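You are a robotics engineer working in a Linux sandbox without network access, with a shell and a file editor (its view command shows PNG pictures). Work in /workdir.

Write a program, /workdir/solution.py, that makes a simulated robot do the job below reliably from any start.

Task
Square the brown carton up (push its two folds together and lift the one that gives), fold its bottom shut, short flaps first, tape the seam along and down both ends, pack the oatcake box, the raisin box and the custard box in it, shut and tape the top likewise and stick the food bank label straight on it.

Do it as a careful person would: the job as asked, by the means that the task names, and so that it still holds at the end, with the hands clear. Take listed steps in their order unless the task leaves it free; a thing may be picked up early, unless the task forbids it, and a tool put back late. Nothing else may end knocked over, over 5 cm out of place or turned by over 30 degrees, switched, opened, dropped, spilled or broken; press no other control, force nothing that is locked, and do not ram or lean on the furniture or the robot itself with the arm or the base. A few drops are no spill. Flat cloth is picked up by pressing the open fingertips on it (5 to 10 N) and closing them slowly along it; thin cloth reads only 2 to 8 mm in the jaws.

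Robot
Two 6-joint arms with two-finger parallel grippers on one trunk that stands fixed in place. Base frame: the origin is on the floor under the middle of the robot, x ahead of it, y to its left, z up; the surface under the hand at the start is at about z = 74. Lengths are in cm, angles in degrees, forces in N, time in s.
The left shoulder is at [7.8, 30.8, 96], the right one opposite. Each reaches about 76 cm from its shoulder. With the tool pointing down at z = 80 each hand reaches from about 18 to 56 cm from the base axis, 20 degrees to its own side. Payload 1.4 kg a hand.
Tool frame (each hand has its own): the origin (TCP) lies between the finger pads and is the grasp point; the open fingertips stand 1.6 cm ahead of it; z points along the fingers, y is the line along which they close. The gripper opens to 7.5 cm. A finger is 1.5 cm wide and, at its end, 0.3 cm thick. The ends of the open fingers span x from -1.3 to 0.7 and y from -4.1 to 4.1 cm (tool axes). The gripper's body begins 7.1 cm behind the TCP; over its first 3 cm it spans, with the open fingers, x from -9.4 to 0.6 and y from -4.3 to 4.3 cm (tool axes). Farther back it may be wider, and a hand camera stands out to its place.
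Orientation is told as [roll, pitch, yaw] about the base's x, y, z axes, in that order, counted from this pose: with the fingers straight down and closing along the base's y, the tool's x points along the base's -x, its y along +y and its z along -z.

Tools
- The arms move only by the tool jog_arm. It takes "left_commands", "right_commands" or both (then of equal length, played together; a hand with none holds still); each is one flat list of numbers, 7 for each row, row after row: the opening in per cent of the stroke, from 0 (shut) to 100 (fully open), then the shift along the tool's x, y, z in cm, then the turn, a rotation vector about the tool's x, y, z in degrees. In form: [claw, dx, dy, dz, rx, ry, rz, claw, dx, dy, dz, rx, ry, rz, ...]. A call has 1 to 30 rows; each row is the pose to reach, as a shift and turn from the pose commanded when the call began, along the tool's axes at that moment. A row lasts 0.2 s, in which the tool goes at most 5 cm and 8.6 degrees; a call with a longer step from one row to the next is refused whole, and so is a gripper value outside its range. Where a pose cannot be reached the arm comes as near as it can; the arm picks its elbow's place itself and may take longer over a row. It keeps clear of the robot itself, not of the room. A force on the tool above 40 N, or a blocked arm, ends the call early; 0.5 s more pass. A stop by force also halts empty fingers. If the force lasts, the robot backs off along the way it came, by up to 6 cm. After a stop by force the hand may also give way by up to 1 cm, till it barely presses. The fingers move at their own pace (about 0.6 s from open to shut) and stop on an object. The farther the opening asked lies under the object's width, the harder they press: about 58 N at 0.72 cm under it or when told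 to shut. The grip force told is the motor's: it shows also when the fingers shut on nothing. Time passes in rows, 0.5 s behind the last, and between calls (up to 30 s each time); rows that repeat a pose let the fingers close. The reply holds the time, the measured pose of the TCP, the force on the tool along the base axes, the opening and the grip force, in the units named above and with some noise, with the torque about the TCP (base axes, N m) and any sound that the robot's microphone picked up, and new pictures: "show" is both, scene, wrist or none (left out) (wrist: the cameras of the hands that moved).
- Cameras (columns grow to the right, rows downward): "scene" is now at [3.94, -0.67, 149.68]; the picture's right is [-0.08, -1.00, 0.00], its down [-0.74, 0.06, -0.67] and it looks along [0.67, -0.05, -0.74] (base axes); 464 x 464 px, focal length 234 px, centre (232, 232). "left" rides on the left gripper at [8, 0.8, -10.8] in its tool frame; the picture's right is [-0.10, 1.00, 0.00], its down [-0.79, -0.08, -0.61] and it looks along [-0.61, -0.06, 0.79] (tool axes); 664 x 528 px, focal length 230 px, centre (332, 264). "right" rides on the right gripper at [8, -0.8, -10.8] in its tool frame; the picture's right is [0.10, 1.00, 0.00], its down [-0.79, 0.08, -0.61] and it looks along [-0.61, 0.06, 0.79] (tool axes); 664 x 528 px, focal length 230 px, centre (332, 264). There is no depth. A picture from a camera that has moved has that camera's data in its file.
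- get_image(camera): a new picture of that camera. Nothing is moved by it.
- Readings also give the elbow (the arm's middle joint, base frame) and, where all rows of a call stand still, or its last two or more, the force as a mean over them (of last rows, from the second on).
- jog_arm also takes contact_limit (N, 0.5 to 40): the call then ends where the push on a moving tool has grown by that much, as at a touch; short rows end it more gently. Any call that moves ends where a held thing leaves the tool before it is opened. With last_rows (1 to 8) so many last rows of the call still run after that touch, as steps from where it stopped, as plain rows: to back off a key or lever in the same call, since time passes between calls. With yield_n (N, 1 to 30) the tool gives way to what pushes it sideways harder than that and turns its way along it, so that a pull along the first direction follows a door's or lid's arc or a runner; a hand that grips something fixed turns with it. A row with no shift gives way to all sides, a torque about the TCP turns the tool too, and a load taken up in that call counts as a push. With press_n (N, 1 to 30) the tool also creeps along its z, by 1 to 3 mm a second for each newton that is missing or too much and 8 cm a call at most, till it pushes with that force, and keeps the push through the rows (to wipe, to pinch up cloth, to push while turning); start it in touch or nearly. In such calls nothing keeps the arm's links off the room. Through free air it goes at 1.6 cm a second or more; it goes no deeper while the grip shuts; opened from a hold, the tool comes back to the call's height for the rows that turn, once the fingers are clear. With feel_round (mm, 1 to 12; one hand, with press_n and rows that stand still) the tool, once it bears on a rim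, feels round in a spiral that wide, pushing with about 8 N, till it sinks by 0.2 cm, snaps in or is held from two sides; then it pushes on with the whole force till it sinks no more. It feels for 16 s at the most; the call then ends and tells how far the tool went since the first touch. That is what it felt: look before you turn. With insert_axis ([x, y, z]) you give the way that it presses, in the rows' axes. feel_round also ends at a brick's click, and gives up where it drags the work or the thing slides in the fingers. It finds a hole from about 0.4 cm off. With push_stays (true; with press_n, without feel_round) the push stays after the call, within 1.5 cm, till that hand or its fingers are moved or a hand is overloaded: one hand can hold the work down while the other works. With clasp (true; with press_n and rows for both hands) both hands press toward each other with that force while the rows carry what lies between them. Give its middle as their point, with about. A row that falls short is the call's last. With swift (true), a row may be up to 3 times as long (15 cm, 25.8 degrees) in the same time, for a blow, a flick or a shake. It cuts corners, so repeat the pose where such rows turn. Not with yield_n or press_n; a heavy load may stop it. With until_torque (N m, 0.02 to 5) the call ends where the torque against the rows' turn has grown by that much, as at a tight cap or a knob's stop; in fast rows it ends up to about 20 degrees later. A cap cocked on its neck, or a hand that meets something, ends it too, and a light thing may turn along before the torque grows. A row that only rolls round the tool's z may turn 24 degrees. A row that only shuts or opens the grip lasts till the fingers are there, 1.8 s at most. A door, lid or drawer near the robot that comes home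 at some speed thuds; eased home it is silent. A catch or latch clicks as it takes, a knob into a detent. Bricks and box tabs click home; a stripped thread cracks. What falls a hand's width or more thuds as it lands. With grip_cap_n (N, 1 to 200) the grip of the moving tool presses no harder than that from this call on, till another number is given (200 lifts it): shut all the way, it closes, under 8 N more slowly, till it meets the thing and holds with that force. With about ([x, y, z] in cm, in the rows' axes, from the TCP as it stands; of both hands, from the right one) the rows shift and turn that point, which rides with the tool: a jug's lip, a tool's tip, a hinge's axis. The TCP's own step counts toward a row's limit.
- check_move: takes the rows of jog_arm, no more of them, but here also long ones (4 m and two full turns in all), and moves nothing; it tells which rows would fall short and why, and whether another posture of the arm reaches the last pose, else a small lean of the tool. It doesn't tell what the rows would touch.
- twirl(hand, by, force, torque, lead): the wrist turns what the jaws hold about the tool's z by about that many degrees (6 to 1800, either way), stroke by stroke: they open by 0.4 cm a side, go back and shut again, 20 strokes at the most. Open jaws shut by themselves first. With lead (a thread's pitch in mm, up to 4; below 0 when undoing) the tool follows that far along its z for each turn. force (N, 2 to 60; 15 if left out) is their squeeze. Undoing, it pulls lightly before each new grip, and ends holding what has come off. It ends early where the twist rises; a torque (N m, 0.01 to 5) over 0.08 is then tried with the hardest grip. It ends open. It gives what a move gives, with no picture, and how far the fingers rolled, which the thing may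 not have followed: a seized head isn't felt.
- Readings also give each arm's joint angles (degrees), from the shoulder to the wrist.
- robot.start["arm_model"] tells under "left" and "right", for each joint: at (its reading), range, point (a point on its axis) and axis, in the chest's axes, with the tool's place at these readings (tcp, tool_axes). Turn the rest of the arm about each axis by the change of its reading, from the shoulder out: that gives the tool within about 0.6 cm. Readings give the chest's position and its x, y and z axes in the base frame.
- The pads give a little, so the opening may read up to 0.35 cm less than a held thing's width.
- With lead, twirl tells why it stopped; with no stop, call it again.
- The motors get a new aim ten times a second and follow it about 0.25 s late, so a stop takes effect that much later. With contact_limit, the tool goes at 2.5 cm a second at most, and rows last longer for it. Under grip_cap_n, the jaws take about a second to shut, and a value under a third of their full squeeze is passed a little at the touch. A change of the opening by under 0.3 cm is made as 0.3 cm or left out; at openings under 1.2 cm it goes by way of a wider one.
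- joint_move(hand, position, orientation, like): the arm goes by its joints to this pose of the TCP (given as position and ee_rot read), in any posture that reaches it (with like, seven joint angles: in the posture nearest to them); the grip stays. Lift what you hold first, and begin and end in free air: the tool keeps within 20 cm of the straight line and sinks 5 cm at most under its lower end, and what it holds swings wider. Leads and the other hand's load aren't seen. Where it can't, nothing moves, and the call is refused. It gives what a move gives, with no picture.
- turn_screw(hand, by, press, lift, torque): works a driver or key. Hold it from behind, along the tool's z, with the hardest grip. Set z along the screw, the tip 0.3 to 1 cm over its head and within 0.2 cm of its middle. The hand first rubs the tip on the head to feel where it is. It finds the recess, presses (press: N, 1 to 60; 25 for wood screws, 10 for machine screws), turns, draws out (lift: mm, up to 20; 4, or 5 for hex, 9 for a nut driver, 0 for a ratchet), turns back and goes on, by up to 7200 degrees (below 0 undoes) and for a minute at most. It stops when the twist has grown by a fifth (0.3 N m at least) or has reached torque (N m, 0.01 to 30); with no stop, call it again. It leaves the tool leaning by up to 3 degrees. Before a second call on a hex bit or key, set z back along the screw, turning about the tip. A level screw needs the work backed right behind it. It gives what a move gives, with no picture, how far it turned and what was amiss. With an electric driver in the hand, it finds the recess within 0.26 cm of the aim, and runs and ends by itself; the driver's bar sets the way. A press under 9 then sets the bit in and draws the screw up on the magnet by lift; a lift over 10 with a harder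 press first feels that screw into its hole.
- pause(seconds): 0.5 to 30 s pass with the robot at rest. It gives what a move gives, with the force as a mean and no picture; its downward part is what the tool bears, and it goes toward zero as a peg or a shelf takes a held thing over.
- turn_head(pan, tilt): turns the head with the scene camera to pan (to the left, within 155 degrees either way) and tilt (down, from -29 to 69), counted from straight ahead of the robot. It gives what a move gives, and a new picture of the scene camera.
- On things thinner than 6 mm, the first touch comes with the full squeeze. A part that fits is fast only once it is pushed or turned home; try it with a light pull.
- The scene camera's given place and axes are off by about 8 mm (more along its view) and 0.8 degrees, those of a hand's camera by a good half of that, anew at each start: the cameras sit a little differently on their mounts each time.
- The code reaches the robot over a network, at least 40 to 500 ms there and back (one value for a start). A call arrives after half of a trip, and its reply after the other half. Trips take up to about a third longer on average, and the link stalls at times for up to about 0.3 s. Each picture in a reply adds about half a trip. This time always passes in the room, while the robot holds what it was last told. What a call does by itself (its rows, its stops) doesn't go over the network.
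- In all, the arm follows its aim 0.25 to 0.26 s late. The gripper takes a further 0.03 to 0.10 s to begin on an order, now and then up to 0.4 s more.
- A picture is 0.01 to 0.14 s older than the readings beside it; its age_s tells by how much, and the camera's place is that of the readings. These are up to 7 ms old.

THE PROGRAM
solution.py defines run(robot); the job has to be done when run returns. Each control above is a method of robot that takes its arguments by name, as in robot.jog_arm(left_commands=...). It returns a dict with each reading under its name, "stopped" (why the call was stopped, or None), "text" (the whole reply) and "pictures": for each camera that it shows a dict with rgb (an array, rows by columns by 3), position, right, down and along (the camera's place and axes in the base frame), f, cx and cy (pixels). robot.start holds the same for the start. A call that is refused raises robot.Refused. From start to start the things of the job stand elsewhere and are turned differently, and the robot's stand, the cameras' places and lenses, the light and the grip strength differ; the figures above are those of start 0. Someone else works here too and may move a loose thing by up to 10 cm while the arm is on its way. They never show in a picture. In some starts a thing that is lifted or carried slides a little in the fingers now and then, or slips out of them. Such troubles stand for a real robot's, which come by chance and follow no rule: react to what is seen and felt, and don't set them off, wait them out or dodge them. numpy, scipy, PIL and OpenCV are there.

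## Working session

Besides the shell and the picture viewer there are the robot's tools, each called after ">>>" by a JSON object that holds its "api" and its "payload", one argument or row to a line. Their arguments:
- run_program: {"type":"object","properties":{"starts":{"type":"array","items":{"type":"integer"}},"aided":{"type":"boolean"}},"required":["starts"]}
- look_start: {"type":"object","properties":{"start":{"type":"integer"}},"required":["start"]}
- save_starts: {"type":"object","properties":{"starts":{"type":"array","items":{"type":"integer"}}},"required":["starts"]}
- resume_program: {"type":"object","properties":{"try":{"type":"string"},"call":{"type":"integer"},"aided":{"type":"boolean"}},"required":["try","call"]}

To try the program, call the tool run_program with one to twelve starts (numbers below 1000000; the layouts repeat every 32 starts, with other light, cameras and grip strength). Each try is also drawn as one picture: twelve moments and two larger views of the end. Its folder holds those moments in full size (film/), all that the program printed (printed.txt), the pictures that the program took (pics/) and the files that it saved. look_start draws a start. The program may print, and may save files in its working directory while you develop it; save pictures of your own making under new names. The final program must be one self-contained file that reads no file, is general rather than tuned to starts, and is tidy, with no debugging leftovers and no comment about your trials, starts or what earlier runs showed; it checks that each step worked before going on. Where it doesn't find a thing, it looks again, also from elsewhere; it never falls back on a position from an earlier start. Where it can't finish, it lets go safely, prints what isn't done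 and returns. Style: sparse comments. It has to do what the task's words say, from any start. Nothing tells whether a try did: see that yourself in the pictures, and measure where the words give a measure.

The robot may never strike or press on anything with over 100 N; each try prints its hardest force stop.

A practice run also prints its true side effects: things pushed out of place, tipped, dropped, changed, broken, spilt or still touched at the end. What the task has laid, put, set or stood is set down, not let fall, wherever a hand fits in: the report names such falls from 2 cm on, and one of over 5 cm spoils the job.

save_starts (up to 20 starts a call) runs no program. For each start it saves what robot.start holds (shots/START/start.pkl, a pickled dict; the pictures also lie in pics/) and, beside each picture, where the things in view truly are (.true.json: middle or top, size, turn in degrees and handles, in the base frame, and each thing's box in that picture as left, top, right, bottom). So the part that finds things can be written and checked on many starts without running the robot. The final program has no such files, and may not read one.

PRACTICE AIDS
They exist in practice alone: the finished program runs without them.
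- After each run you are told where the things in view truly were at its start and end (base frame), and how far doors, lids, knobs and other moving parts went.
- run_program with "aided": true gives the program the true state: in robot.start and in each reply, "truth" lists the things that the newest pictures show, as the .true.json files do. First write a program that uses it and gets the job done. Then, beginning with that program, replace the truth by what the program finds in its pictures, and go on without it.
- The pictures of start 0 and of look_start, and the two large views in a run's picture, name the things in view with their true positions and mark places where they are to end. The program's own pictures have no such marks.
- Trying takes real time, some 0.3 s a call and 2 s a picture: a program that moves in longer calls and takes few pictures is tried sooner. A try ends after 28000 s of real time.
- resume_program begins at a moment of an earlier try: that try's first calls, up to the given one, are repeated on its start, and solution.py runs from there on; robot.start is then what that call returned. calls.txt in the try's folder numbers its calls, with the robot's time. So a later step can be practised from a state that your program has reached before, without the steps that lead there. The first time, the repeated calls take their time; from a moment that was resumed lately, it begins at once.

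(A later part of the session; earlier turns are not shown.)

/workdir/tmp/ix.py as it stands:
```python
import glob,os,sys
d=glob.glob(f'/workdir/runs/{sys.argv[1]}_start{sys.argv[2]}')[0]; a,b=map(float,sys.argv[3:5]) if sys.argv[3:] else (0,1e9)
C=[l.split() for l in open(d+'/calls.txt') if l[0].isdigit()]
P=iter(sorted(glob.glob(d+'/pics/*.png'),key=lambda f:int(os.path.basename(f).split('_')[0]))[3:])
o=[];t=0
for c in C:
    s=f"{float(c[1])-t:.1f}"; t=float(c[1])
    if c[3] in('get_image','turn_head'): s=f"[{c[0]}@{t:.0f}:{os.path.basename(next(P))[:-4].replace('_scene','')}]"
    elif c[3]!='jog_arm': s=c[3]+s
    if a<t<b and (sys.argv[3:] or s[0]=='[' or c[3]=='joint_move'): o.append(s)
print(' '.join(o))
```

```bash
cd /workdir && sed -n 700,1000p src/job.py
```

```text
        note(self, 'anchor')
        if self.right.point()[2] < self.right.aim.p[2] - 1.3:
            self.go(right=short(125, 0, 0, 11), step=1)
        felt = self.feel_flap(carton, start)
        self.crease(felt, True, ['left'], [a for a in LONG_STEPS[:8] if a > start])
        self.go(right=[short(85), short(50, 3), short(30, 5)], step=1.5)
        self.crease(felt, True, ['left'], LONG_STEPS[8:])
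        self.go(flap_aim(felt, self.hinge, 'left', True, 90, 0, 10))
        self.wait(4)
        self.leave_flaps(felt, True, {'left': 90})
        self.go(self.left.aim.but((0, 3, 4)))

    def fold_far_packed(self, carton, start):
        """The left hand steadies the carton on the near flap while the right one folds the far flap."""
        def far(*more):
            return flap_aim(carton, self.hinge, 'right', True, *more)

        def near(*more):
            return flap_aim(aside, self.hinge, 'left', True, *more)

        aside = Block(carton.at(0.4, 5), carton.yaw, carton.size)
        self.touch_flaps(lambda out: {'left': near(45, out), 'right': far(start, out)})
        self.go([near(56), near(74, 0, 3), near(90, 0, 11)], step=1.2)
        self.crease(carton, True, ['right'], [a for a in LONG_STEPS if a > start])
        self.go(near(90, 0, 9), far(90, 0, 9))
        self.wait(4)
        self.leave_flaps(carton, True, {'right': 90})
        self.leave_flaps(aside, True, {'left': 90})
        self.go(self.left.aim.but((0, 3, 4)), self.right.aim.but((-1, -6, 3)))

    def fold_long(self):
        """Folds the long flaps one by one, till both stay more than half shut."""
        for _ in range(6):
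            near, far = self.long_flaps()
            if self.packed:
                folds = (self.fold_near_packed, near), (self.fold_far_packed, far)
            else:
                folds = (self.fold_far, far), (self.fold_near, near)
            fold, angle = next((way for way in folds if way[1] < 41), (None, 0))
            if not fold:
                return
            fold(self.position(), max(angle - 12, 0))
            note(self, 'short')
        raise Trouble('a long flap still stands')

    def hold(self, carton):
        """Presses both long flaps shut under the left hand's open jaws."""
        above = carton.size[2] - self.hinge
        self.travel(hold_aim(carton, self.hinge, above + 3))
        self.confirm_carton()
        self.steady('left')
        self.go([hold_aim(carton, self.hinge, min(z, above), f) for z, f in ((4, 0), (2, 3), (0.4, 8), (0.4, 15))], step=1)
        note(self, 'held')
        if abs(self.left.point()[2] - self.left.aim.p[2]) > 1.3:
            raise Trouble('the flaps do not lie flat')
        self.things['carton'] = Block(carton.foot, carton.yaw, (*carton.size[:2], self.hinge + 0.3))

    # ------------------------------------------------------------ tape

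    def confirm_gun(self, gun):
        return self.unmoved('tape gun', gun, self.peer('right').gun(Block(gun.at(6), 0, (36, 36, 6))), 3.8)

    def draw_gun(self, gun):
        """Draws a gun that the jaws can't get at to a handy place, with the fingertips on its roll; False if it is there already."""
        way = A(max(self.edge + 18, 46), -42, gun.hub[2]) - gun.hub
        if norm(way) < 6:
            return False
        way *= min(1, 16 / norm(way))
        top = Aim(gun.hub + Z * (gun.hub[2] - TABLE) + unit(way), lean(heading(gun.hub - A(6, -30, 0)), 15), grip=0)
        top = eased('right', top, 60)
        end = top.but(way)
        self.travel(right=top.but(unit(way) * 2 + Z * 6))
        self.go(right=top.but(Z * 1.5))
        self.steady('right')
        self.go(right=[top, top.but(f=-Z * 8), end.but(f=unit(way) * 5 - Z * 8), end, end.but(Z * 6)], step=1)
        self.things['gun'] = Tumbled(gun.foot + way, gun.yaw, gun.lie)
        self.survey()
        return True

    def swivel_gun(self, to):
        """Slides and turns the gun on the table toward a place, as far as the wrist allows."""
        def within_reach(t, turn):
            return all(swivel_aim(blend(gun, to, k, 360), turn).joints('right')[1] > 2 for k in np.linspace(0, t, 9))

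        gun = self.things['gun']
        share, turn = next((way for way in product((1, 0.75, 0.5, 0.25), (0, 180)) if within_reach(*way)), (0, 0))
        if not share:
            if self.draw_gun(Tumbled(gun.at(*HUB), gun.yaw, (0, 0))):
                return
            raise Trouble('the tape gun is out of reach')
        way = [blend(gun, to, t, 360) for t in np.linspace(0, share, 5)]
        self.travel(right=swivel_aim(gun, turn, 8, 100))
        self.confirm_gun(gun)
        self.go(right=swivel_aim(gun, turn), step=2)
        self.go(right=swivel_aim(gun, turn, 0, 0), hold=3, grip_cap_n=200)
        if not 1.5 < self.right.width < 3.6:
            raise Trouble('missed the tape gun')
        self.go(right=[swivel_aim(place, turn, 0.5) for place in way] + [swivel_aim(way[-1], turn)], step=1, turn=3)
        self.go(right=swivel_aim(way[-1], turn, 0, 100), hold=2)
        self.go(right=swivel_aim(way[-1], turn, 8))
        self.things['gun'] = way[-1]
        self.survey()

    def gun_slack(self, gun):
        return self.slack('right', [gun_aim(gun, up) for up in (0, 8)], 'gun')

    def gun_station(self, gun):
        """The nearest place for the gun where the hand can take it the way it tapes with."""
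        places = [Gun(gun.foot + (x, y, 0), yaw) for x, y, yaw in product(range(-10, 7, 2), range(-10, 11, 2), range(20, 61, 5))]
        others = self.blocks('gun')[1:] + [Block(self.spot.foot, 0, (40, 54, 10))]
        for place in sorted(places, key=lambda g: norm(g.at(9.5) - gun.at(9.5)) + abs(g.yaw - gun.yaw) / 6):
            if place.at(-9)[0] > self.edge and self.gun_slack(place) > 3.5 and min(b.gap(place.rim()) for b in others) > 2:
                return place
        raise Trouble('no place to take the tape gun from')

    def grip_gun(self, gun, width):
        self.go(right=self.right.aim.but(grip=0), hold=4, grip_cap_n=200)
        note(self, 'gun', self.right.width)
        if abs(self.right.width - width) > 1.1:
            raise Trouble('missed the tape gun')
        aim, rim = self.right.aim, gun.rim()
        del self.things['gun']
        self.right.held = np.column_stack([(rim[:, :3] - aim.p) @ aim.R, rim[:, 3]])
        self.right.load = 4.5, (gun.at(10.3, 0, 2.1) - aim.p) @ aim.R

    def lay_gun(self, place, aim, *away):
        self.travel(right=aim.but(Z * 8), step=3, turn=6)
        note(self, 'gundown', 'red tape gun', self.right.p, self.right.width)
        self.go(right=[aim.but(Z * 3), aim.but(Z * 0.5)], step=1.2)
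        self.right.held = self.right.load = self.put_down = None
        self.move(right=aim.but(Z * 0.2), step=1)
        self.move(right=aim.but(Z * 0.2, grip=away[0].grip), hold=3)
        self.things['gun'] = place
        self.go(right=away, step=1.5)

    def fetch_gun(self, gun):
        """Brings a fallen gun a step on: from its wrong side onto its edge, from there onto its right side, and then back."""
        def carried(aim, place):
            turn = place.axes @ gun.axes.T
            down = Aim(place.hub + turn @ (aim.p - gun.hub), turn @ aim.R, TCP, grip=0)
            return [down] + [down.but(Z * up - down.R[:, 2] * 4.5, grip=100) for up in (0, 8)]

        def rating(aim, place):
            room = min(place.rim()[:, 0].min() - self.edge - 5, *(b.gap(place.rim()) - 3 for b in self.blocks('gun')[1:]))
            room = min(room, self.slack('right', carried(aim, place), 'gun'), 0.5 if place.lie[0] == 180 else 3)
            return room + reach[aim] - norm(place.hub - self.gun_home.at(6)) / 20

        roll = gun.lie[0]
        goals = {0: [(40, (0, 0))], 90: [(65, (24, gun.lie[1]))], 180: [(-115, (267, 51)), (55, (180, 0))]}[roll]
        reach = {aim: min(self.slack('right', [aim], 'gun'), 1) for aim in (fallen_aim(gun, turn) for turn in (0, 180))}
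        if not any(room > -1 and aim.R[2, 2] < -cos(31) for aim, room in reach.items()) and self.draw_gun(gun):
            return
        places = [Tumbled((x, y, TABLE), yaw + by, lie) for (yaw, lie), x, y, by in product(goals, range(38, 60, 3), range(-52, -33, 4), (0, -15, 15))]
        aim, place = max(product(reach, places), key=lambda way: rating(*way))
        note(self, 'fetch', gun.lie, gun.foot, gun.yaw, gun.fit, 'red tape gun', place.foot, place.yaw, rating(aim, place))
        above = eased('right', aim.but(Z * 7))
        self.travel(right=above)
        self.go(right=eased('right', aim.but(Z * 4.5)))
        self.steady('right')
        self.go(right=aim, step=1)
        self.grip_gun(gun, 5.4 if roll == 90 else 2.5)
        self.put_down = lambda: self.lay_gun(place, *carried(aim, place))
        self.go(right=above.but(grip=0), step=2)
        self.put_down()
        self.fallen = roll > 0
        self.survey()

    def ready_gun(self):
        self.survey()
        self.gun_home = self.gun_home or self.things['gun']
        for _ in range(8):
            gun = self.things['gun']
            if self.fallen:
                self.fetch_gun(gun)
            elif self.gun_slack(gun) < 1:
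                self.swivel_gun(self.gun_station(gun))
            else:
                return
        raise Trouble('the tape gun does not come to lie within reach')

    def stow_gun(self):
        """Leaves the gun as it was found."""
        for _ in range(3):
            self.survey()
            gun, home = self.things['gun'], self.gun_home
            if norm(gun.at(9.5) - home.at(9.5)) < 3 and abs(wrap(gun.yaw - home.yaw)) < 15:
                return
            self.swivel_gun(home)
        raise Trouble('the tape gun is not back in its place')

    def take_gun(self):
        gun = self.things['gun']
        self.travel(right=gun_aim(gun, 8))
        self.go(right=gun_aim(gun, 3.5))
        seen = self.confirm_gun(gun)
        self.go(right=gun_aim(seen, 3))
        self.steady('right')
        self.go(right=gun_aim(seen), step=1.2)
        place = seen if self.gun_slack(gun) > 2 else self.gun_station(gun)
        self.grip_gun(seen, 2.5)
        self.put_down = lambda: self.lay_gun(place, gun_aim(place, 0, 0), gun_aim(place, 8))
        self.go(right=gun_aim(seen, 8, 0), step=2)
        note(self, 'gunup', 'red tape gun', self.right.p)

    def run_tape(self, carton):
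        """Lays tape up the right end wall and along the seam to just past its middle."""
        def aim(y, *more):
            aside = np.interp(y, (1 - LONG, 2.5 - LONG, 3), A(0.1, 0.3, 0.46) * askew - (0.4, 0.45, 0.6))  # pressed on, the gun straightens
            return roller_aim(carton, self.hinge, roller, y, *more).but(carton.W @ X * aside)

        def roll(y, z, fy=0, fz=0, **options):
            self.go(hold_aim(carton, self.hinge, 0.4, 15, 0.6 * fy), aim(y, z, fy, fz), step=0.7, **options)
            at = carton.W.T @ (self.right.point(roller) - carton.at(z=self.hinge))
            note(self, 'roll', round(y, 1), round(z, 1), fy, fz, at)
            return at[1:]

        roller, askew, low, off = GUN_GRIP.T @ (ROLLER - HANDLE), 0, max(-6.5, 5 - self.hinge), -LONG - 5
        beside = aim(off - 4, 6 - self.hinge).but(X * max(self.edge + 15 - carton.foot[0], 0))
        self.travel(right=beside.but(R=rotv(Y * 15) @ beside.R), step=3, turn=6)
        self.go(right=aim(off, 4.2), step=2.5)
        self.steady('right')
        seen = self.peer('left').roller(carton, self.hinge, off)
        note(self, 'roller', seen is not None and seen - self.right.point(roller))
        if seen is None:
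            raise Trouble('the tape gun sits askew in the hand')
        roller, askew = self.right.R.T @ (seen - self.right.p), (seen - self.right.point(roller)) @ carton.W @ X
        self.go(right=aim(off + 0.7, low), step=2)
        self.steady('right')
        self.right.way_out = [aim(off, 0), aim(off - 1, 5)]
        for y in np.arange(off + 3, off + 9, 0.8):
            wall = roll(y, low, hold=1)[0]
            if y - wall > 1.3:
                break
        else:
            raise Trouble('the roller did not meet the wall')
        for press in (7, 9, 11):
            pressed = min(roll(wall, low, press)[0], wall + press / 6.5)
            roll(pressed, low, press)
            roll(pressed, -1, press)
            if re.search(r'heard:.*\brip', self.last['text']):
                break
            for at in ((wall - 1.5, -1), (wall - 1.5, low), (wall, low)):
                roll(*at)
        else:
            raise Trouble('the tape does not catch on the wall')
        for z in np.arange(-0.2, 4.5, 0.6):
            y, top = roll(wall, z, 2.5)
            if y > wall + 1.8:
                break
        else:
            raise Trouble('the roller did not get over the edge')
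        top = min(top, 1.6)
        roll(wall + 2.8, top + 0.5)
        self.steady('right', within=0.3)
        roll(wall + 2.8, top - 0.3, 0, -2)
        for y in (2.6, 2.4):
            top = roll(wall + y, top - 0.3, 0, -press - 0.8)[1] + 0.2
        if top < -0.7:
            raise Trouble('the roller slipped off the edge')
        self.right.way_out = []
        roll(wall + 14.4, top, 0.9, -press - 0.8)
        self.go(right=[aim(wall + 14.4, top), aim(wall + 13, top + 4), aim(wall + 4, top + 6)], step=1.2)

    def tape_end(self, second):
        self.ready_gun()
        carton = self.position(taped_end=second)
        self.hold(carton)
        self.take_gun()
        self.run_tape(carton)
        self.put_down()
        self.go([hold_aim(carton, self.hinge, 0.4), hold_aim(carton, self.hinge, 5)], step=1.2)
        self.travel(REST['left'], inspect_aim(carton, self.hinge))
        down, before = self.peer('right').tape_down(carton, self.hinge), self.form
        carton = self.find_carton(standing(self.hinge), before)
        along = min(self.sight.taped(carton, self.hinge + 0.3, side) for side in (-1, 1)[:1 + second])
        note(self, 'taped', along, down)
        if along < 0.9 or down < 3:
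            self.expect(carton, before)
            raise Trouble('the tape does not cover the seam and the end')
        self.expect(carton, standing(self.hinge))

    # ------------------------------------------------------------ packing

    def put_in(self, name):
        options = pack_grasps(name)
        for _ in range(4):
            carton = self.position()
            if self.grasps(name, options):
                break
            if not self.park(name):
                self.draw(name)
        else:
            raise Trouble(f'no hold on the {name}')
        aims = pack_way(carton, BOXES[name], len(self.packed))
        self.lift_box(name, self.grasps(name, options)[0])
        self.travel(aims[0], step=3)
        self.steady('left')
        self.confirm_carton()
        for i, aim in enumerate(aims[1:]):
            self.left.way_out = aims[i::-1]
            self.go(aim, step=1.2)
```

View /workdir/tmp/m.png

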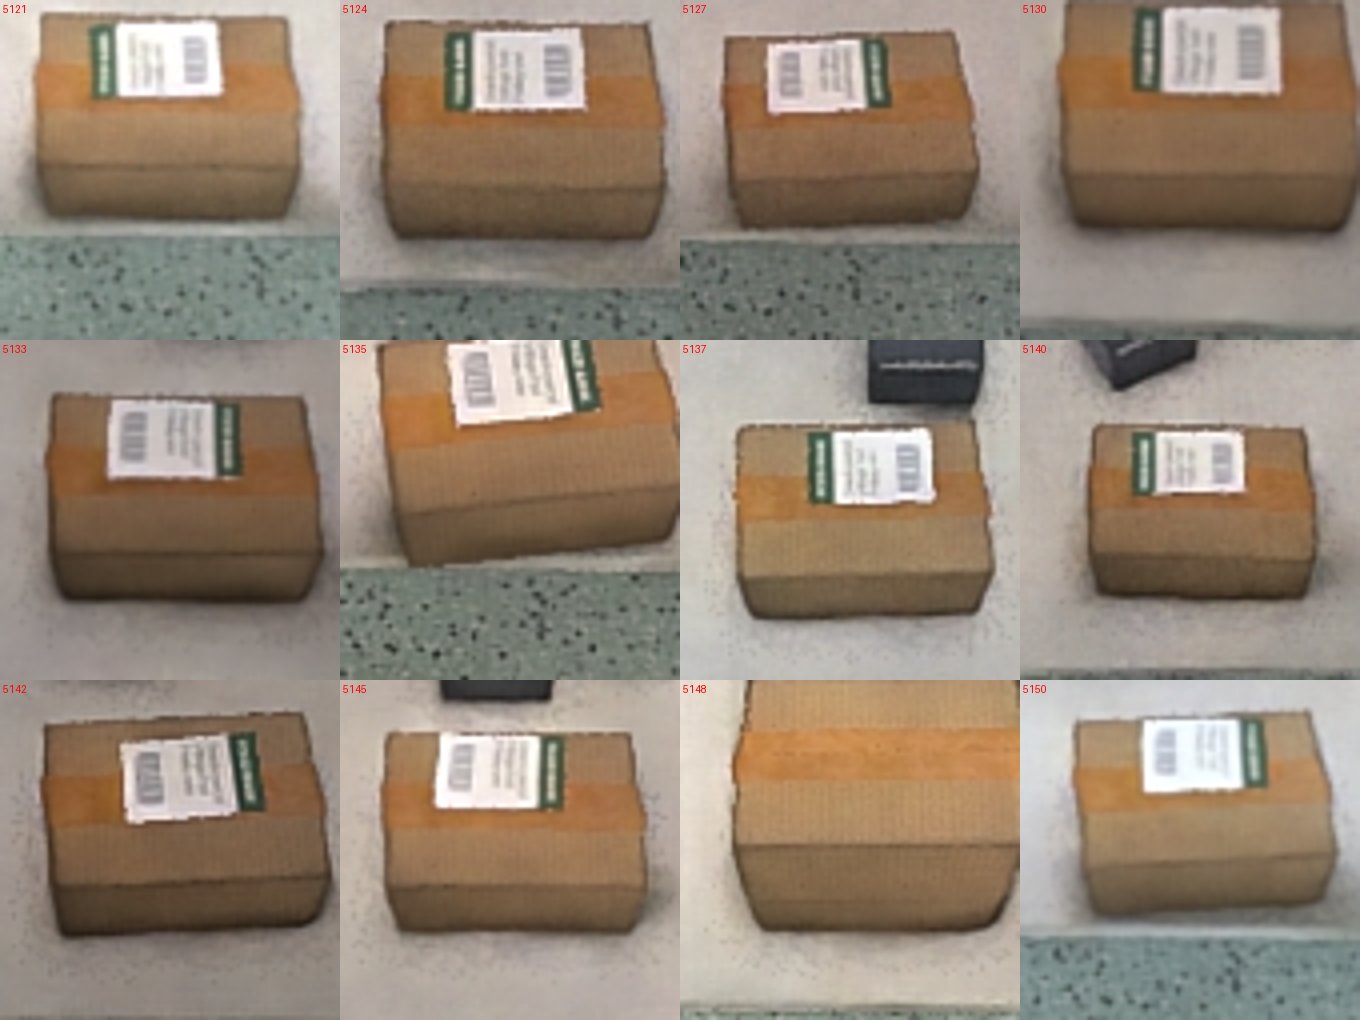

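```bash
cd /workdir && ls runs | grep '^192' ; cat runs/192_start5148/printed.txt; ls runs/192_start5148; python3 tmp/ix.py 192 5148 380 800 | cut -c1-200 | head -150
```

```text
192_start5121
192_start5124
192_start5127
192_start5130
192_start5133
192_start5135
192_start5137
192_start5140
192_start5142
192_start5145
192_start5148
192_start5150
clear_table: the raisin box has moved
tape_end: an arm was stopped on its way
tape_end: missed the tape gun
tape_end: missed the tape gun
tape_end: missed the tape gun
tape_end: missed the tape gun
tape_end: missed the tape gun
tape_end: missed the tape gun
tape_end: missed the tape gun
Stopped: missed the tape gun. Not done: tape the other end of the bottom, tip it over, stand it upright, pack the oatcake box, pack the raisin box, pack the custard box, fold the top short flaps, fold the top long flaps, tape one end of the top, tape the other end of the top, stick the label on, press the label down, put the tape gun back.
calls.txt
film
film.png
pics
printed.txt
solution.py
2.8 6.7 1.0 [226@388:257_right] 4.7 [228@393:259] [229@394:260] [230@394:261] 5.0 [232@399:263] 1.1 0.8 0.9 0.7 1.6 4.2 2.3 4.4 [241@415:272] 4.9 [243@420:274] 1.0 0.8 0.8 0.9 1.8 4.2 2.2 4.4 [252@437
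```

```bash
cd /workdir && python3 tmp/ix.py 192 5148 480 800 | fold -w 200; cat tmp/ix.py; sed -n 325,360p runs/192_start5148/calls.txt | cut -c1-220
```

```text
6.6 2.3 0.8 0.8 0.8 [282@490:314_left] 2.2 0.9 0.9 1.6 1.2 1.2 1.0 2.2 1.0 0.8 1.0 1.6 0.9 1.2 0.8 4.3 3.7 6.3 pause2.1 2.2 2.2 4.8 joint_move0.8 [306@535:339] [307@538:340] [308@538:341] [309@539:342
] [310@541:343] [311@541:344] [312@544:345] 3.4 [314@547:347_left] 4.9 3.1 [317@555:350_right] 5.1 3.0 1.2 0.7 0.8 0.8 6.6 1.2 2.6 [327@577:361] 5.0 0.9 0.9 0.8 0.8 1.6 2.4 1.4 6.7 2.2 1.0 2.6 2.4 4.2
 [342@610:377] [343@613:378] [344@613:379] [345@616:380] 3.5 0.9 0.8 0.8 1.7 2.0 2.6 3.0 [354@632:389] [355@634:390] [356@634:391] [357@637:392] 3.5 0.8 0.8 0.8 0.8 1.6 2.0 2.6 3.0 [367@653:402] [368@
656:403] [369@656:404] [370@659:405] 3.5 0.8 0.8 1.0 0.8 1.6 2.0 2.6 joint_move0.9 3.0 [381@676:416] [382@679:417] [383@679:418] [384@682:419] 3.5 0.8 0.8 0.8 0.9 1.6 2.0 2.6 joint_move0.8 3.0 [395@69
9:430] [396@702:431] [397@702:432] [398@705:433] 3.6 0.9 0.8 0.8 1.6 2.0 2.4 joint_move0.8 3.0 [408@721:443] [409@724:444] [410@724:445] [411@727:446] 3.5 0.8 0.9 0.8 0.7 1.6 2.0 2.4 joint_move0.8 3.0
 [422@743:457] 4.9 0.8 0.8 0.8 0.8 1.5 2.0 2.8 3.0
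import glob,os,sys
d=glob.glob(f'/workdir/runs/{sys.argv[1]}_start{sys.argv[2]}')[0]; a,b=map(float,sys.argv[3:5]) if sys.argv[3:] else (0,1e9)
C=[l.split() for l in open(d+'/calls.txt') if l[0].isdigit()]
P=iter(sorted(glob.glob(d+'/pics/*.png'),key=lambda f:int(os.path.basename(f).split('_')[0]))[3:])
o=[];t=0
for c in C:
    s=f"{float(c[1])-t:.1f}"; t=float(c[1])
    if c[3] in('get_image','turn_head'): s=f"[{c[0]}@{t:.0f}:{os.path.basename(next(P))[:-4].replace('_scene','')}]"
    elif c[3]!='jog_arm': s=c[3]+s
    if a<t<b and (sys.argv[3:] or s[0]=='[' or c[3]=='joint_move'): o.append(s)
print(' '.join(o))
325 574.5 s jog_arm
326 577.1 s jog_arm
327 577.4 s get_image
328 582.4 s jog_arm
329 583.3 s jog_arm
330 584.2 s jog_arm
331 585.0 s jog_arm
332 585.8 s jog_arm
333 587.4 s jog_arm
334 589.8 s jog_arm
335 591.2 s jog_arm
336 597.9 s jog_arm
337 600.1 s jog_arm
338 601.1 s jog_arm
339 603.7 s jog_arm
340 606.1 s jog_arm
341 610.3 s jog_arm
342 610.4 s get_image
343 613.3 s turn_head
344 613.4 s get_image
345 616.1 s turn_head
346 619.6 s jog_arm
347 620.5 s jog_arm
348 621.3 s jog_arm
349 622.1 s jog_arm
350 623.8 s jog_arm
351 625.8 s jog_arm
352 628.4 s jog_arm
353 631.4 s jog_arm
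354 631.5 s get_image
355 634.4 s turn_head
356 634.5 s get_image
357 637.3 s turn_head
358 640.8 s jog_arm
359 641.6 s jog_arm
360 642.4 s jog_arm
```

View /workdir/runs/192_start5148/film.png

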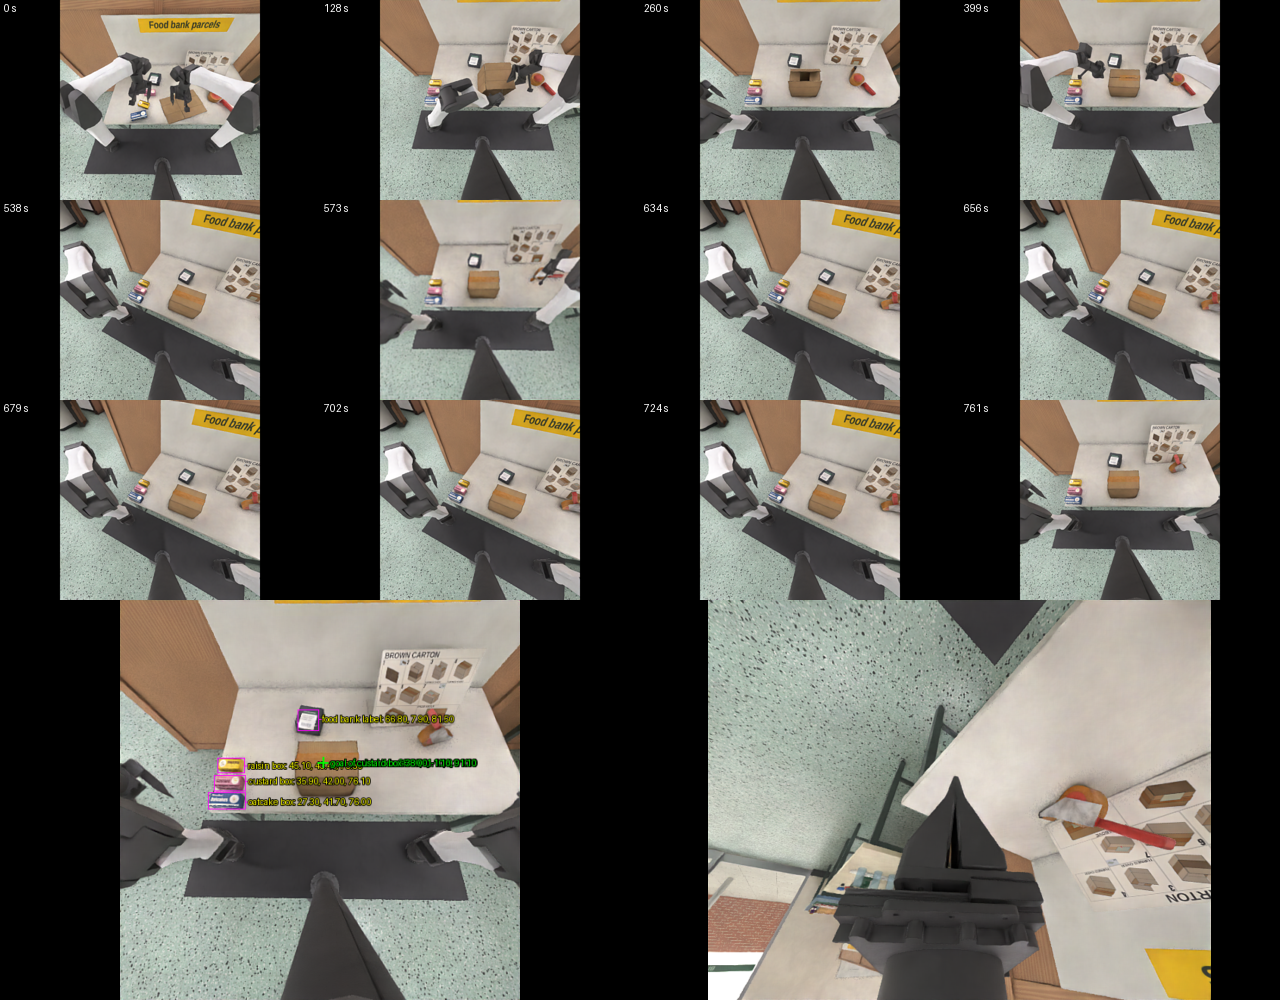

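```bash
cd /workdir && ls runs/192_start5148/pics | sed -n 335,400p | tr '\n' ' '; cat m.py | head -30
```

```text
import sys,glob,os
from PIL import Image, ImageDraw
# m.py cols run/start/pic[:crop[:scale]] ...   pic: prefix in pics, or film/NN, or -k_cam (k-th last of a camera)
ims=[]; cols=int(sys.argv[1])
for a in sys.argv[2:]:
    p=a.split(':'); run,st,name=p[0].split('/',2); d=f'/workdir/runs/{run}_start{st}'
    if name.startswith('-'): k,cam=name.split('_'); fs=[sorted(glob.glob(f'{d}/pics/*{cam}.png'),key=lambda f:int(os.path.basename(f).split('_')[0]))[int(k)]]
    else: fs=sorted(glob.glob(f'{d}/pics/{name}*.png') or glob.glob(f'{d}/{name}*.png'))
    for f in fs:
        im=Image.open(f).convert('RGB')
        if len(p)>1 and p[1]: im=im.crop(tuple(map(int,p[1].split(','))))
        if len(p)>2: k=float(p[2]); im=im.resize((int(im.width*k),int(im.height*k)),Image.LANCZOS)
        ImageDraw.Draw(im).text((3,3),st+'/'+os.path.basename(f)[:-4],fill=(255,255,0)); ims.append(im)
w=max(i.width for i in ims);h=max(i.height for i in ims)
M=Image.new('RGB',(w*min(cols,len(ims)),h*((len(ims)+cols-1)//cols)))
for k,im in enumerate(ims): M.paste(im,((k%cols)*w,(k//cols)*h))
M.save('/workdir/tmp/m.png'); print(M.size)
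```

```bash
cd /workdir && grep -n "class Gun" -A95 src/poses.py; sed -n 285,375p src/eyes.py
```

```text
19:class Gun(Block):
20-    """The tape gun lying on its side, told by the middle of its handle."""
21-
22-    def __init__(self, foot, yaw, size=(0, 0, 0)):
23-        super().__init__(foot, yaw, size)
24-
25-    def rim(self):
26-        return np.array([[*self.at(x, y, 2.9), r] for x, y, _, r in GUN_BALLS])
27-
28-    def gap(self, s):
29-        return apart(self.rim(), s)
30-
31-
32-class Tumbled(Gun):
33-    """The tape gun in any way that it can come to rest, told by its roll; a lie is its roll and pitch."""
34-    LIES = (0, 0), (180, 0), (90, 7), (90, -129), (90, 158)
35-
36-    def __init__(self, foot, yaw, lie):
37-        super().__init__(foot, yaw)
38-        self.lie, self.axes = lie, self.W @ rotv(X * lie[0]) @ rotv(Z * lie[1])
39-        self.hub = self.foot + Z * (5.6 * abs(sin(lie[0])) + 2.9 * abs(cos(lie[0])))
40-
41-    def at(self, x=0, y=0, z=0):
42-        return self.hub + self.axes @ (A(x, y, z - 2.9) - HUB)
43-
44-    def faces(self, eye):
45-        return (eye - self.hub) @ self.axes[:, 2] > 0
46-
47-
48-def eased(hand, aim, most=45):
49-    """The aim with the tool leant outward just as far as the arm needs."""
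50-    axis = unit(np.cross(aim.p - A(6, 30 * SIDE[hand], 0), Z))
51-    leant = (aim.but(R=rotv(axis * tilt) @ aim.R) for tilt in range(0, most + 1, 3))
52-    return next((a for a in leant if a.joints(hand)[1] > 3), aim)
53-
54-
55-def box_aim(box, grasp, up=0, grip=None):
56-    """grasp: how far the jaws sit from the middle, and their pitch, side lean and turn on the box."""
57-    shift, pitch, side, turn = grasp
58-    W = box.W @ rotv(Z * turn)
59-    R = W @ rpy(side, pitch, 0)
60-    tcp = W @ A(shift, -side / 60, box.size[2] - 0.4 - abs(side) / 40)
61-    return Aim(box.at(z=up), R, -R.T @ tcp, grip=grip)
62-
63-
64-def pack_grasps(name):
65-    return [(*HOLDS[name], 0, turn) for turn in (0, 180)]
66-
67-
68-def pack_way(carton, size, count):
69-    """The jaws' way down between the standing flaps, for the first, second or third box."""
70-    z = size[2] + 0.3
71-    if count == 2:
72-        way = (-1.8, 20), (-1.8, 15), (-2.2, 11), (-3, 6.5), (-3, 3.7)
73-        return [eased('left', Aim(carton.at(x, -3.3, z + up), carton.W @ DOWN, TCP)) for x, up in way]
74-    x, tilt = ((-3.3, 11), (3.6, -13))[count]
75-    way = [(0, 1.5, 25, 0), (0, 1.5, 15, 0), (0, 1.5, 9.2, 0), (0.8, -1.1, 9.2, 0), (1, -1.2, 7.2, 2), (1, -2.2, z + 1.8, 10), (1, -2.3, z + 0.4, 10)]
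76-    return [eased('left', Aim(carton.at(x * k, y, h), carton.W @ rotv(Y * tilt * k) @ lean(-90, pitch), TCP)) for k, y, h, pitch in way]
77-
78-
79-def off_body(hand, aims, margin):
80-    """The first of the aims that keeps so far from the robot's base plate, or else the last."""
81-    def gap(aim):
82-        q = aim.joints(hand)[0]
83-        return off_plate(balls(hand, q + give(hand, q, aim.p, aim.f), (aim.grip or 0) * 0.075))
84-
85-    return next((aim for aim in aims if gap(aim) > margin), aims[-1])
86-
87-
88-def drag_aim(flat, hand, z, f=(0, 0, 0)):
89-    R = lean(-40, 25) if hand == 'left' else lean(15, 15)
90-    aim = eased(hand, Aim(flat.at(-2, 14 * SIDE[hand], z), R, f=(0, 0, -6), grip=0))
91-    return off_body(hand, [aim.but(R=rotv(Y * tilt) @ aim.R) for tilt in range(0, 21, 2)], 2.5).but(f=f)
92-
93-
94-def pin_aims(flat):
95-    """The left fingertip on the lower layer's near edge: as it feels its way, and as it holds, leant clear of the rising walls."""
96-    def aim(x, f, pitch, side=28, roll=100):
97-        R = rotv(-Y * pitch) @ rotv(-X * side) @ lean(0, 0, -roll)
98-        return Aim(flat.at(x - 12.6, 6.3), flat.W @ R, f=flat.W @ A(*f), grip=0)
99-
100-    holds = [aim(1, (3, 0, -19), *way) for way in ((31,), (29,), (28, 30, 95), (28, 32, 90), (26, 32, 90))]
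101-    return off_body('left', [aim(-1.6, (0, 0, -11), pitch) for pitch in range(26, 0, -2)], 0.9), off_body('left', holds, 0.8)
102-
103-
104-def raise_aim(flat, floor, angle, out=0, f=0):
105-    """The right hand's lower finger under the fold that gives, with its wall raised to an angle."""
106-    up, r = np.interp(angle, [0, 20, 60, 90], [0, 0.8, 1.6, 0]), np.interp(angle, [60, 90], [15, 13.4])
107-    inward = A(0, sin(angle), cos(angle))
108-    p = A(np.interp(angle, [45, 100], [-9, 1.5]), -3.75 - r * cos(angle), floor + r * sin(angle))
109-    p -= inward * (0.35 + out) if angle > 60 else Y * out
110-    forward = np.interp(flat.at(-10, -18.7)[0], [28, 38], [-8, 22])
111-    R = rotv(X * np.interp(angle, [0, 30, 80, 140], [48, 45, 25, 20])) @ lean(0, np.interp(angle, [30, 100], [forward, 2]))
112-    return Aim(flat.at(*p), flat.W @ R, TIP - A(0, 3.8, up), flat.W @ (Y if angle < 90 else inward) * f, 100)
113-
114-
        return [p for p in found if len(p) * scale(self.view.onto(p.mean(0), TABLE + 3)) ** 2 > least]

    def table(self):
        """The table's front and left edge."""
        xs, ys = np.arange(45, 15, -0.25), np.arange(38, 75, 0.25)
        front = cv2.blur(self.share('table', grid(xs, np.arange(-55, 44, 0.25), TABLE)), (48, 3))
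        edge = xs[np.argmin(front.max(1) > 0.8)] + 0.6
        side = self.share('table', grid(np.arange(edge + 3, edge + 45), ys, TABLE))
        return edge, ys[np.argmin(side.mean(0) > 0.35)] - 0.3

    def box(self, name, region):
        """From close by, the box's size in the picture also tells its distance."""
        def model(x, y, yaw, nearer):
            return [Block((x, y, TABLE) + unit(ray) * nearer, yaw, BOXES[name] - A(1, 1, 0) * (0.2 if close else 0.5)).corners()]

        for pixels in self.patches(name, region, 10, 2)[:2]:
            middle = self.view.onto(pixels.mean(0), TABLE + 2.5)
            ray = self.view.p - middle
            close = norm(ray) < 25
            starts = [(*(middle - unit(ray) * back)[:2], yaw, 0) for yaw in range(0, 180, 15) for back in (0, 2.5, 5)[:1 + 2 * close]]
            numbers, fit = match(self.view, filled(self.mask[name], pixels), model, starts, (0.6, 0.6, 8, close), self.seen)
            if fit > 0.7:
                return Block((*model(*numbers)[0].mean(0)[:2], TABLE), wrap(numbers[2], 180), BOXES[name])
        return None

    def gun(self, region):
        patches = self.patches('red', region, 5)[:3]
        places = [self.view.onto(p.mean(0), TABLE + 4.5) for p in patches]
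        starts = [(*a[:2], heading(b - a) - 12) for a, b in permutations(places, 2)]
        starts += [(*(a - rotv(Z * yaw) @ X * 6)[:2], yaw) for a in places for yaw in range(-180, 180, 20)]
        if starts:
            mask = self.mask['red'] * cv2.dilate(paint(self.seen.shape, patches), KERNEL)
            (x, y, yaw), fit = match(self.view, mask, red_parts, starts, (1, 1, 5), self.seen)
            if fit > 0.65:
                return Gun((x, y, TABLE), wrap(yaw))
        return None

    def tumbled_gun(self, region, carton):
        """The gun after a fall, by its whole outline and by where it shows red."""
        def fitted(lie):
            def model(x, y, yaw):
                return gun_parts(Tumbled((x, y, TABLE), yaw, lie), self.view.p)

            x, y, _ = self.view.onto(pixels.mean(0), Tumbled(Z * TABLE, 0, lie).hub[2])
            starts = list(product(x + A(-2.5, 0, 2.5), y + A(-2.5, 0, 2.5), range(0, 360, 12)))
            (x, y, yaw), fit = match(self.view, mask, model, starts, (1, 1, 5), seen, 1)
            gun = Tumbled((x, y, TABLE), wrap(yaw), lie)
            parts = handle(gun), drum(gun, 3.7, [5.6 if gun.faces(self.view.p) else 0.6]), model(x, y, yaw)[-1]
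            due = paint(seen.shape, [self.view.pixels(part) for part in parts], holes=1)
            gun.fit = fit + (due & red).sum() / max((due | red).sum(), 1) / 2
            return gun

        seen = self.seen * (1 - cv2.dilate(self.area(carton.corners()), KERNEL))
        self.mask['gun'] = np.maximum(self.mask['red'], self.mask['card'])
        for pixels in self.patches('gun', region, 30, 9, seen)[:2]:
            near = cv2.dilate(paint(seen.shape, [pixels]), KERNEL) * seen
            mask, red = self.mask['gun'] * near, (self.mask['red'] > 0.5) & near
            gun = max(map(fitted, Tumbled.LIES), key=lambda gun: gun.fit)
            if gun.fit > 0.8:
                return gun
        return None

    def label(self, region):
        """The label on its feeder."""
        seen = self.seen * (self.mask['card'] < 0.5)
        for pixels in self.patches('dark', region, 50, 0.8)[:3]:
            x, y, _ = self.view.onto(pixels.mean(0), TABLE + 4)
            starts = [(x - 2, y, a) for a in range(-60, 61, 15)]
            mask = self.mask['dark'] * cv2.dilate(paint(seen.shape, [pixels]), KERNEL)
            (x, y, yaw), fit = match(self.view, mask, feeder_parts, starts, (1, 1, 8), seen, 1)
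            white = self.area(feeder_parts(x, y, yaw)[1])
            if fit > 0.6 and cv2.mean(seen, white)[0] > 0.7 and cv2.mean(mask, white * seen)[0] < 0.4:
                return Block((x, y, TABLE), yaw, LABEL)
        return None

    def label_again(self, label, R):
        """The label's place as seen from close by, set right across the fingers of a hand with the axes R."""
        def model(*by):
            return [part + R[:, :2] @ by for part in feeder_parts(*label.foot[:2], label.yaw)]

        by, fit = match(self.view, self.mask['dark'], model, [(0, 0)], (1, 1), self.seen * (self.mask['card'] < 0.5), 1)
        return Block(label.foot + R[:, :2] @ by * 0.8, label.yaw, LABEL) if fit > 0.5 else None

    def card(self, region, gun, form, guess=None):
        """The carton in a given form, with how well that fits; what the gun's roll covers is left out."""
        seen = self.seen * (1 - self.area(drum(gun, 6.2, (0, 5.8)))) if gun else self.seen
        patches = self.patches('card', region, 60, 0.3, seen)
        if not patches:
            return None
        x, y, _ = guess.foot if guess else self.view.onto(patches[0].mean(0), TABLE + form.size[2] / 2)
        near = self.area(Block((x, y, TABLE), 0, (46, 54, form.size[2])).corners())
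```

```bash
cd /workdir && python3 m.py 3 192/5148/361:232,0,464,232:2 192/5148/377:232,0,464,232:2 192/5148/389:232,0,464,232:2 192/5148/402:232,0,464,232:2 192/5148/443:232,0,464,232:2 192/5148/457:232,0,464,232:2; sed -n 1,18p src/poses.py; grep -n "def fallen_aim" -A16 src/poses.py; grep -n "def gun_aim" -A22 src/poses.py; grep -n "def handle" -B12 -A32 src/eyes.py
```

```text
(1392, 928)


# ---------------------------------------------------------------- the things, and the hands' poses on them

LONG, WIDE, WALL, FLAP = 11.2, 7.7, 10.1, 7.5
FLAT, TUBE, LYING = A(25.2, 37.4, 1.3), A(25.2, 22.8, 15.8), A(17.9, 22.8, 15.8)
UPTURNED, UPRIGHT = 17.7, 10.6
LONG_STEPS = 12, 18, 24, 30, 36, 43, 50, 58, 66, 74, 82, 90
BOXES = {'oatcake box': A(13, 5.6, 4), 'raisin box': A(10, 5.4, 3.6), 'custard box': A(11, 5.5, 4.2)}
LABEL, FEEDER = A(11.4, 7.6, 7.5), A(11.8, 12, 7.5)
HOLDS = {'oatcake box': (-1, -10), 'raisin box': (0, -10), 'custard box': (-1.8, 0)}
GUN_GRIP = frame(A(cos(60), 0, -sin(60)), A(1, 0, 1))
HEAD = {'pan': 0, 'tilt': 69}
LOOKOUT = {hand: Aim((30, 36 * s, 106), lean(-35 * s, 22), TCP, grip=100) for hand, s in SIDE.items()}
HANDLE, HUB, ROLLER = A(2.3, 0, -0.8), A(12.8, 2.7, 0), A(23.4, -3.4, 0)
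GUN_BALLS = np.array([[-4, 0, 0, 2.2], [0, 0, 0, 2.2], [4, 0, 0, 2.2], [*HUB, 5.6], [18, -1, 0, 3.5], [*ROLLER, 2]])


161:def fallen_aim(gun, turn):
162-    """The jaws from above, over the roll of a gun on its edge or the handle of one on its side."""
163-    return eased('right', Aim(gun.hub + Z * 3.8 if gun.lie[0] == 90 else gun.at(2.2, 0, 2.3), gun.W @ lean(turn, 0), TCP, grip=100))
164-
165-
166-def gun_aim(gun, up=0, grip=100):
167-    return Aim(gun.at(*HANDLE) + Z * (2.9 + up), gun.W @ GUN_GRIP, TCP, grip=grip)
168-
169-
170-def roller_aim(carton, hinge, roller, y, z, fy=0, fz=0):
171-    R = np.column_stack([-Z, -Y, -X]) @ GUN_GRIP
172-    return Aim(carton.at(0, y, hinge + z), carton.W @ R, roller, carton.W @ A(0, fy, fz), 0)
173-
174-
175-def inspect_aim(carton, hinge):
176-    return eased('right', Aim(carton.at(0, -LONG - 11, hinge + 3), carton.W @ lean(90, 55), TCP, grip=100))
177-
166:def gun_aim(gun, up=0, grip=100):
167-    return Aim(gun.at(*HANDLE) + Z * (2.9 + up), gun.W @ GUN_GRIP, TCP, grip=grip)
168-
169-
170-def roller_aim(carton, hinge, roller, y, z, fy=0, fz=0):
171-    R = np.column_stack([-Z, -Y, -X]) @ GUN_GRIP
172-    return Aim(carton.at(0, y, hinge + z), carton.W @ R, roller, carton.W @ A(0, fy, fz), 0)
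173-
174-
175-def inspect_aim(carton, hinge):
176-    return eased('right', Aim(carton.at(0, -LONG - 11, hinge + 3), carton.W @ lean(90, 55), TCP, grip=100))
177-
178-
179-def clasp_aim(centre, way, reach, hand, tilt, out=0, f=0, lead=0):
180-    """A shut fingertip on the wall whose normal heads `way` (the left hand's), or on the one opposite."""
181-    outward = SIDE[hand] * A(cos(way), sin(way), 0)
182-    p = centre + outward * (reach + 0.4 + out) + np.cross(Z, outward) * lead
183-    return eased(hand, Aim(p, lean(-SIDE[hand] * 74, tilt), f=-outward * f, grip=0))
184-
185-
186-def shove_aim(carton, hand, way, out=0):
187-    """A shut fingertip by the end of the near wall (way 1) or the far one (way -1)."""
188-    s, finger = SIDE[hand], 2.4 if carton.size[2] > 12 else 1.3
188-    hull = paint(mask.shape, [pixels])
189-    return np.maximum(mask * cv2.dilate(hull, np.ones((3, 3), np.uint8)), cv2.erode(hull, np.ones((3, 3), np.uint8)))
190-
191-
192-def cuboid(size):
193-    return lambda x, y, yaw: [Block((x, y, TABLE), yaw, size - A(0.5, 0.5, 0)).corners()]
194-
195-
196-def drum(gun, radius, levels):
197-    return [gun.at(HUB[0] + radius * cos(a), HUB[1] + radius * sin(a), z) for a in range(0, 360, 30) for z in levels]
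198-
199-
200:def handle(gun):
201-    return [gun.at(*corner) for corner in product((-5.8, 6.6), (-1.05, 1.05), (1.6, 4.2))]
202-
203-
204-def red_parts(x, y, yaw):
205-    gun = Gun((x, y, TABLE), yaw)
206-    return [drum(gun, 3.7, [5.6]), handle(gun)]
207-
208-
209-def gun_parts(gun, eye):
210-    """The handle, the roll, the tape on its way to the roller, and what the pale side plate hides of them."""
211-    plate = (5.3, -1.6), (5, 1.4), (6.5, 4.1), (15.7, 4), (23, -2.7), (22.7, -4)
212-    return [handle(gun), drum(gun, 5.5, (0.6, 5.3)), [gun.at(x, y, z) for x, y in ((17.1, 6.1), (24.3, -3), (22.8, -4.4)) for z in (0.6, 5.3)],
213-            [gun.at(x, y, 0.2) for x, y in (plate[:1] if gun.faces(eye) else plate)]]
214-
215-
216-def feeder_parts(x, y, yaw):
217-    """The feeder's body, and the white part of the label on it."""
218-    label = Block((x, y, TABLE), yaw, LABEL)
219-    return [Block(label.at(2.6), yaw, FEEDER).corners(), Block(label.at(-1.1, 0, 7.5), yaw, (9.2, 7.6, 0)).corners()]
220-
221-
222-def tube_parts(x, y, yaw, angle):
223-    tube, angle = Block((x, y, TABLE), yaw, TUBE), max(angle, 15)
224-    return [[tube.at(u, v - up * cos(angle), up * sin(angle) + 0.4 * (up > 0)) for u in (-12.3, 12.3) for v in (-11.1, 11.1) for up in (0, 15.2)]]
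225-
226-
227-class Form:
228-    """A state of the carton: its size, and a model of its outline with the numbers to try."""
229-
230-    def __init__(self, size, model=None, turns=range(-90, 90, 15), more=((),)):
231-        self.size, self.model, self.turns, self.more = size, model or cuboid(size), turns, more
232-
```

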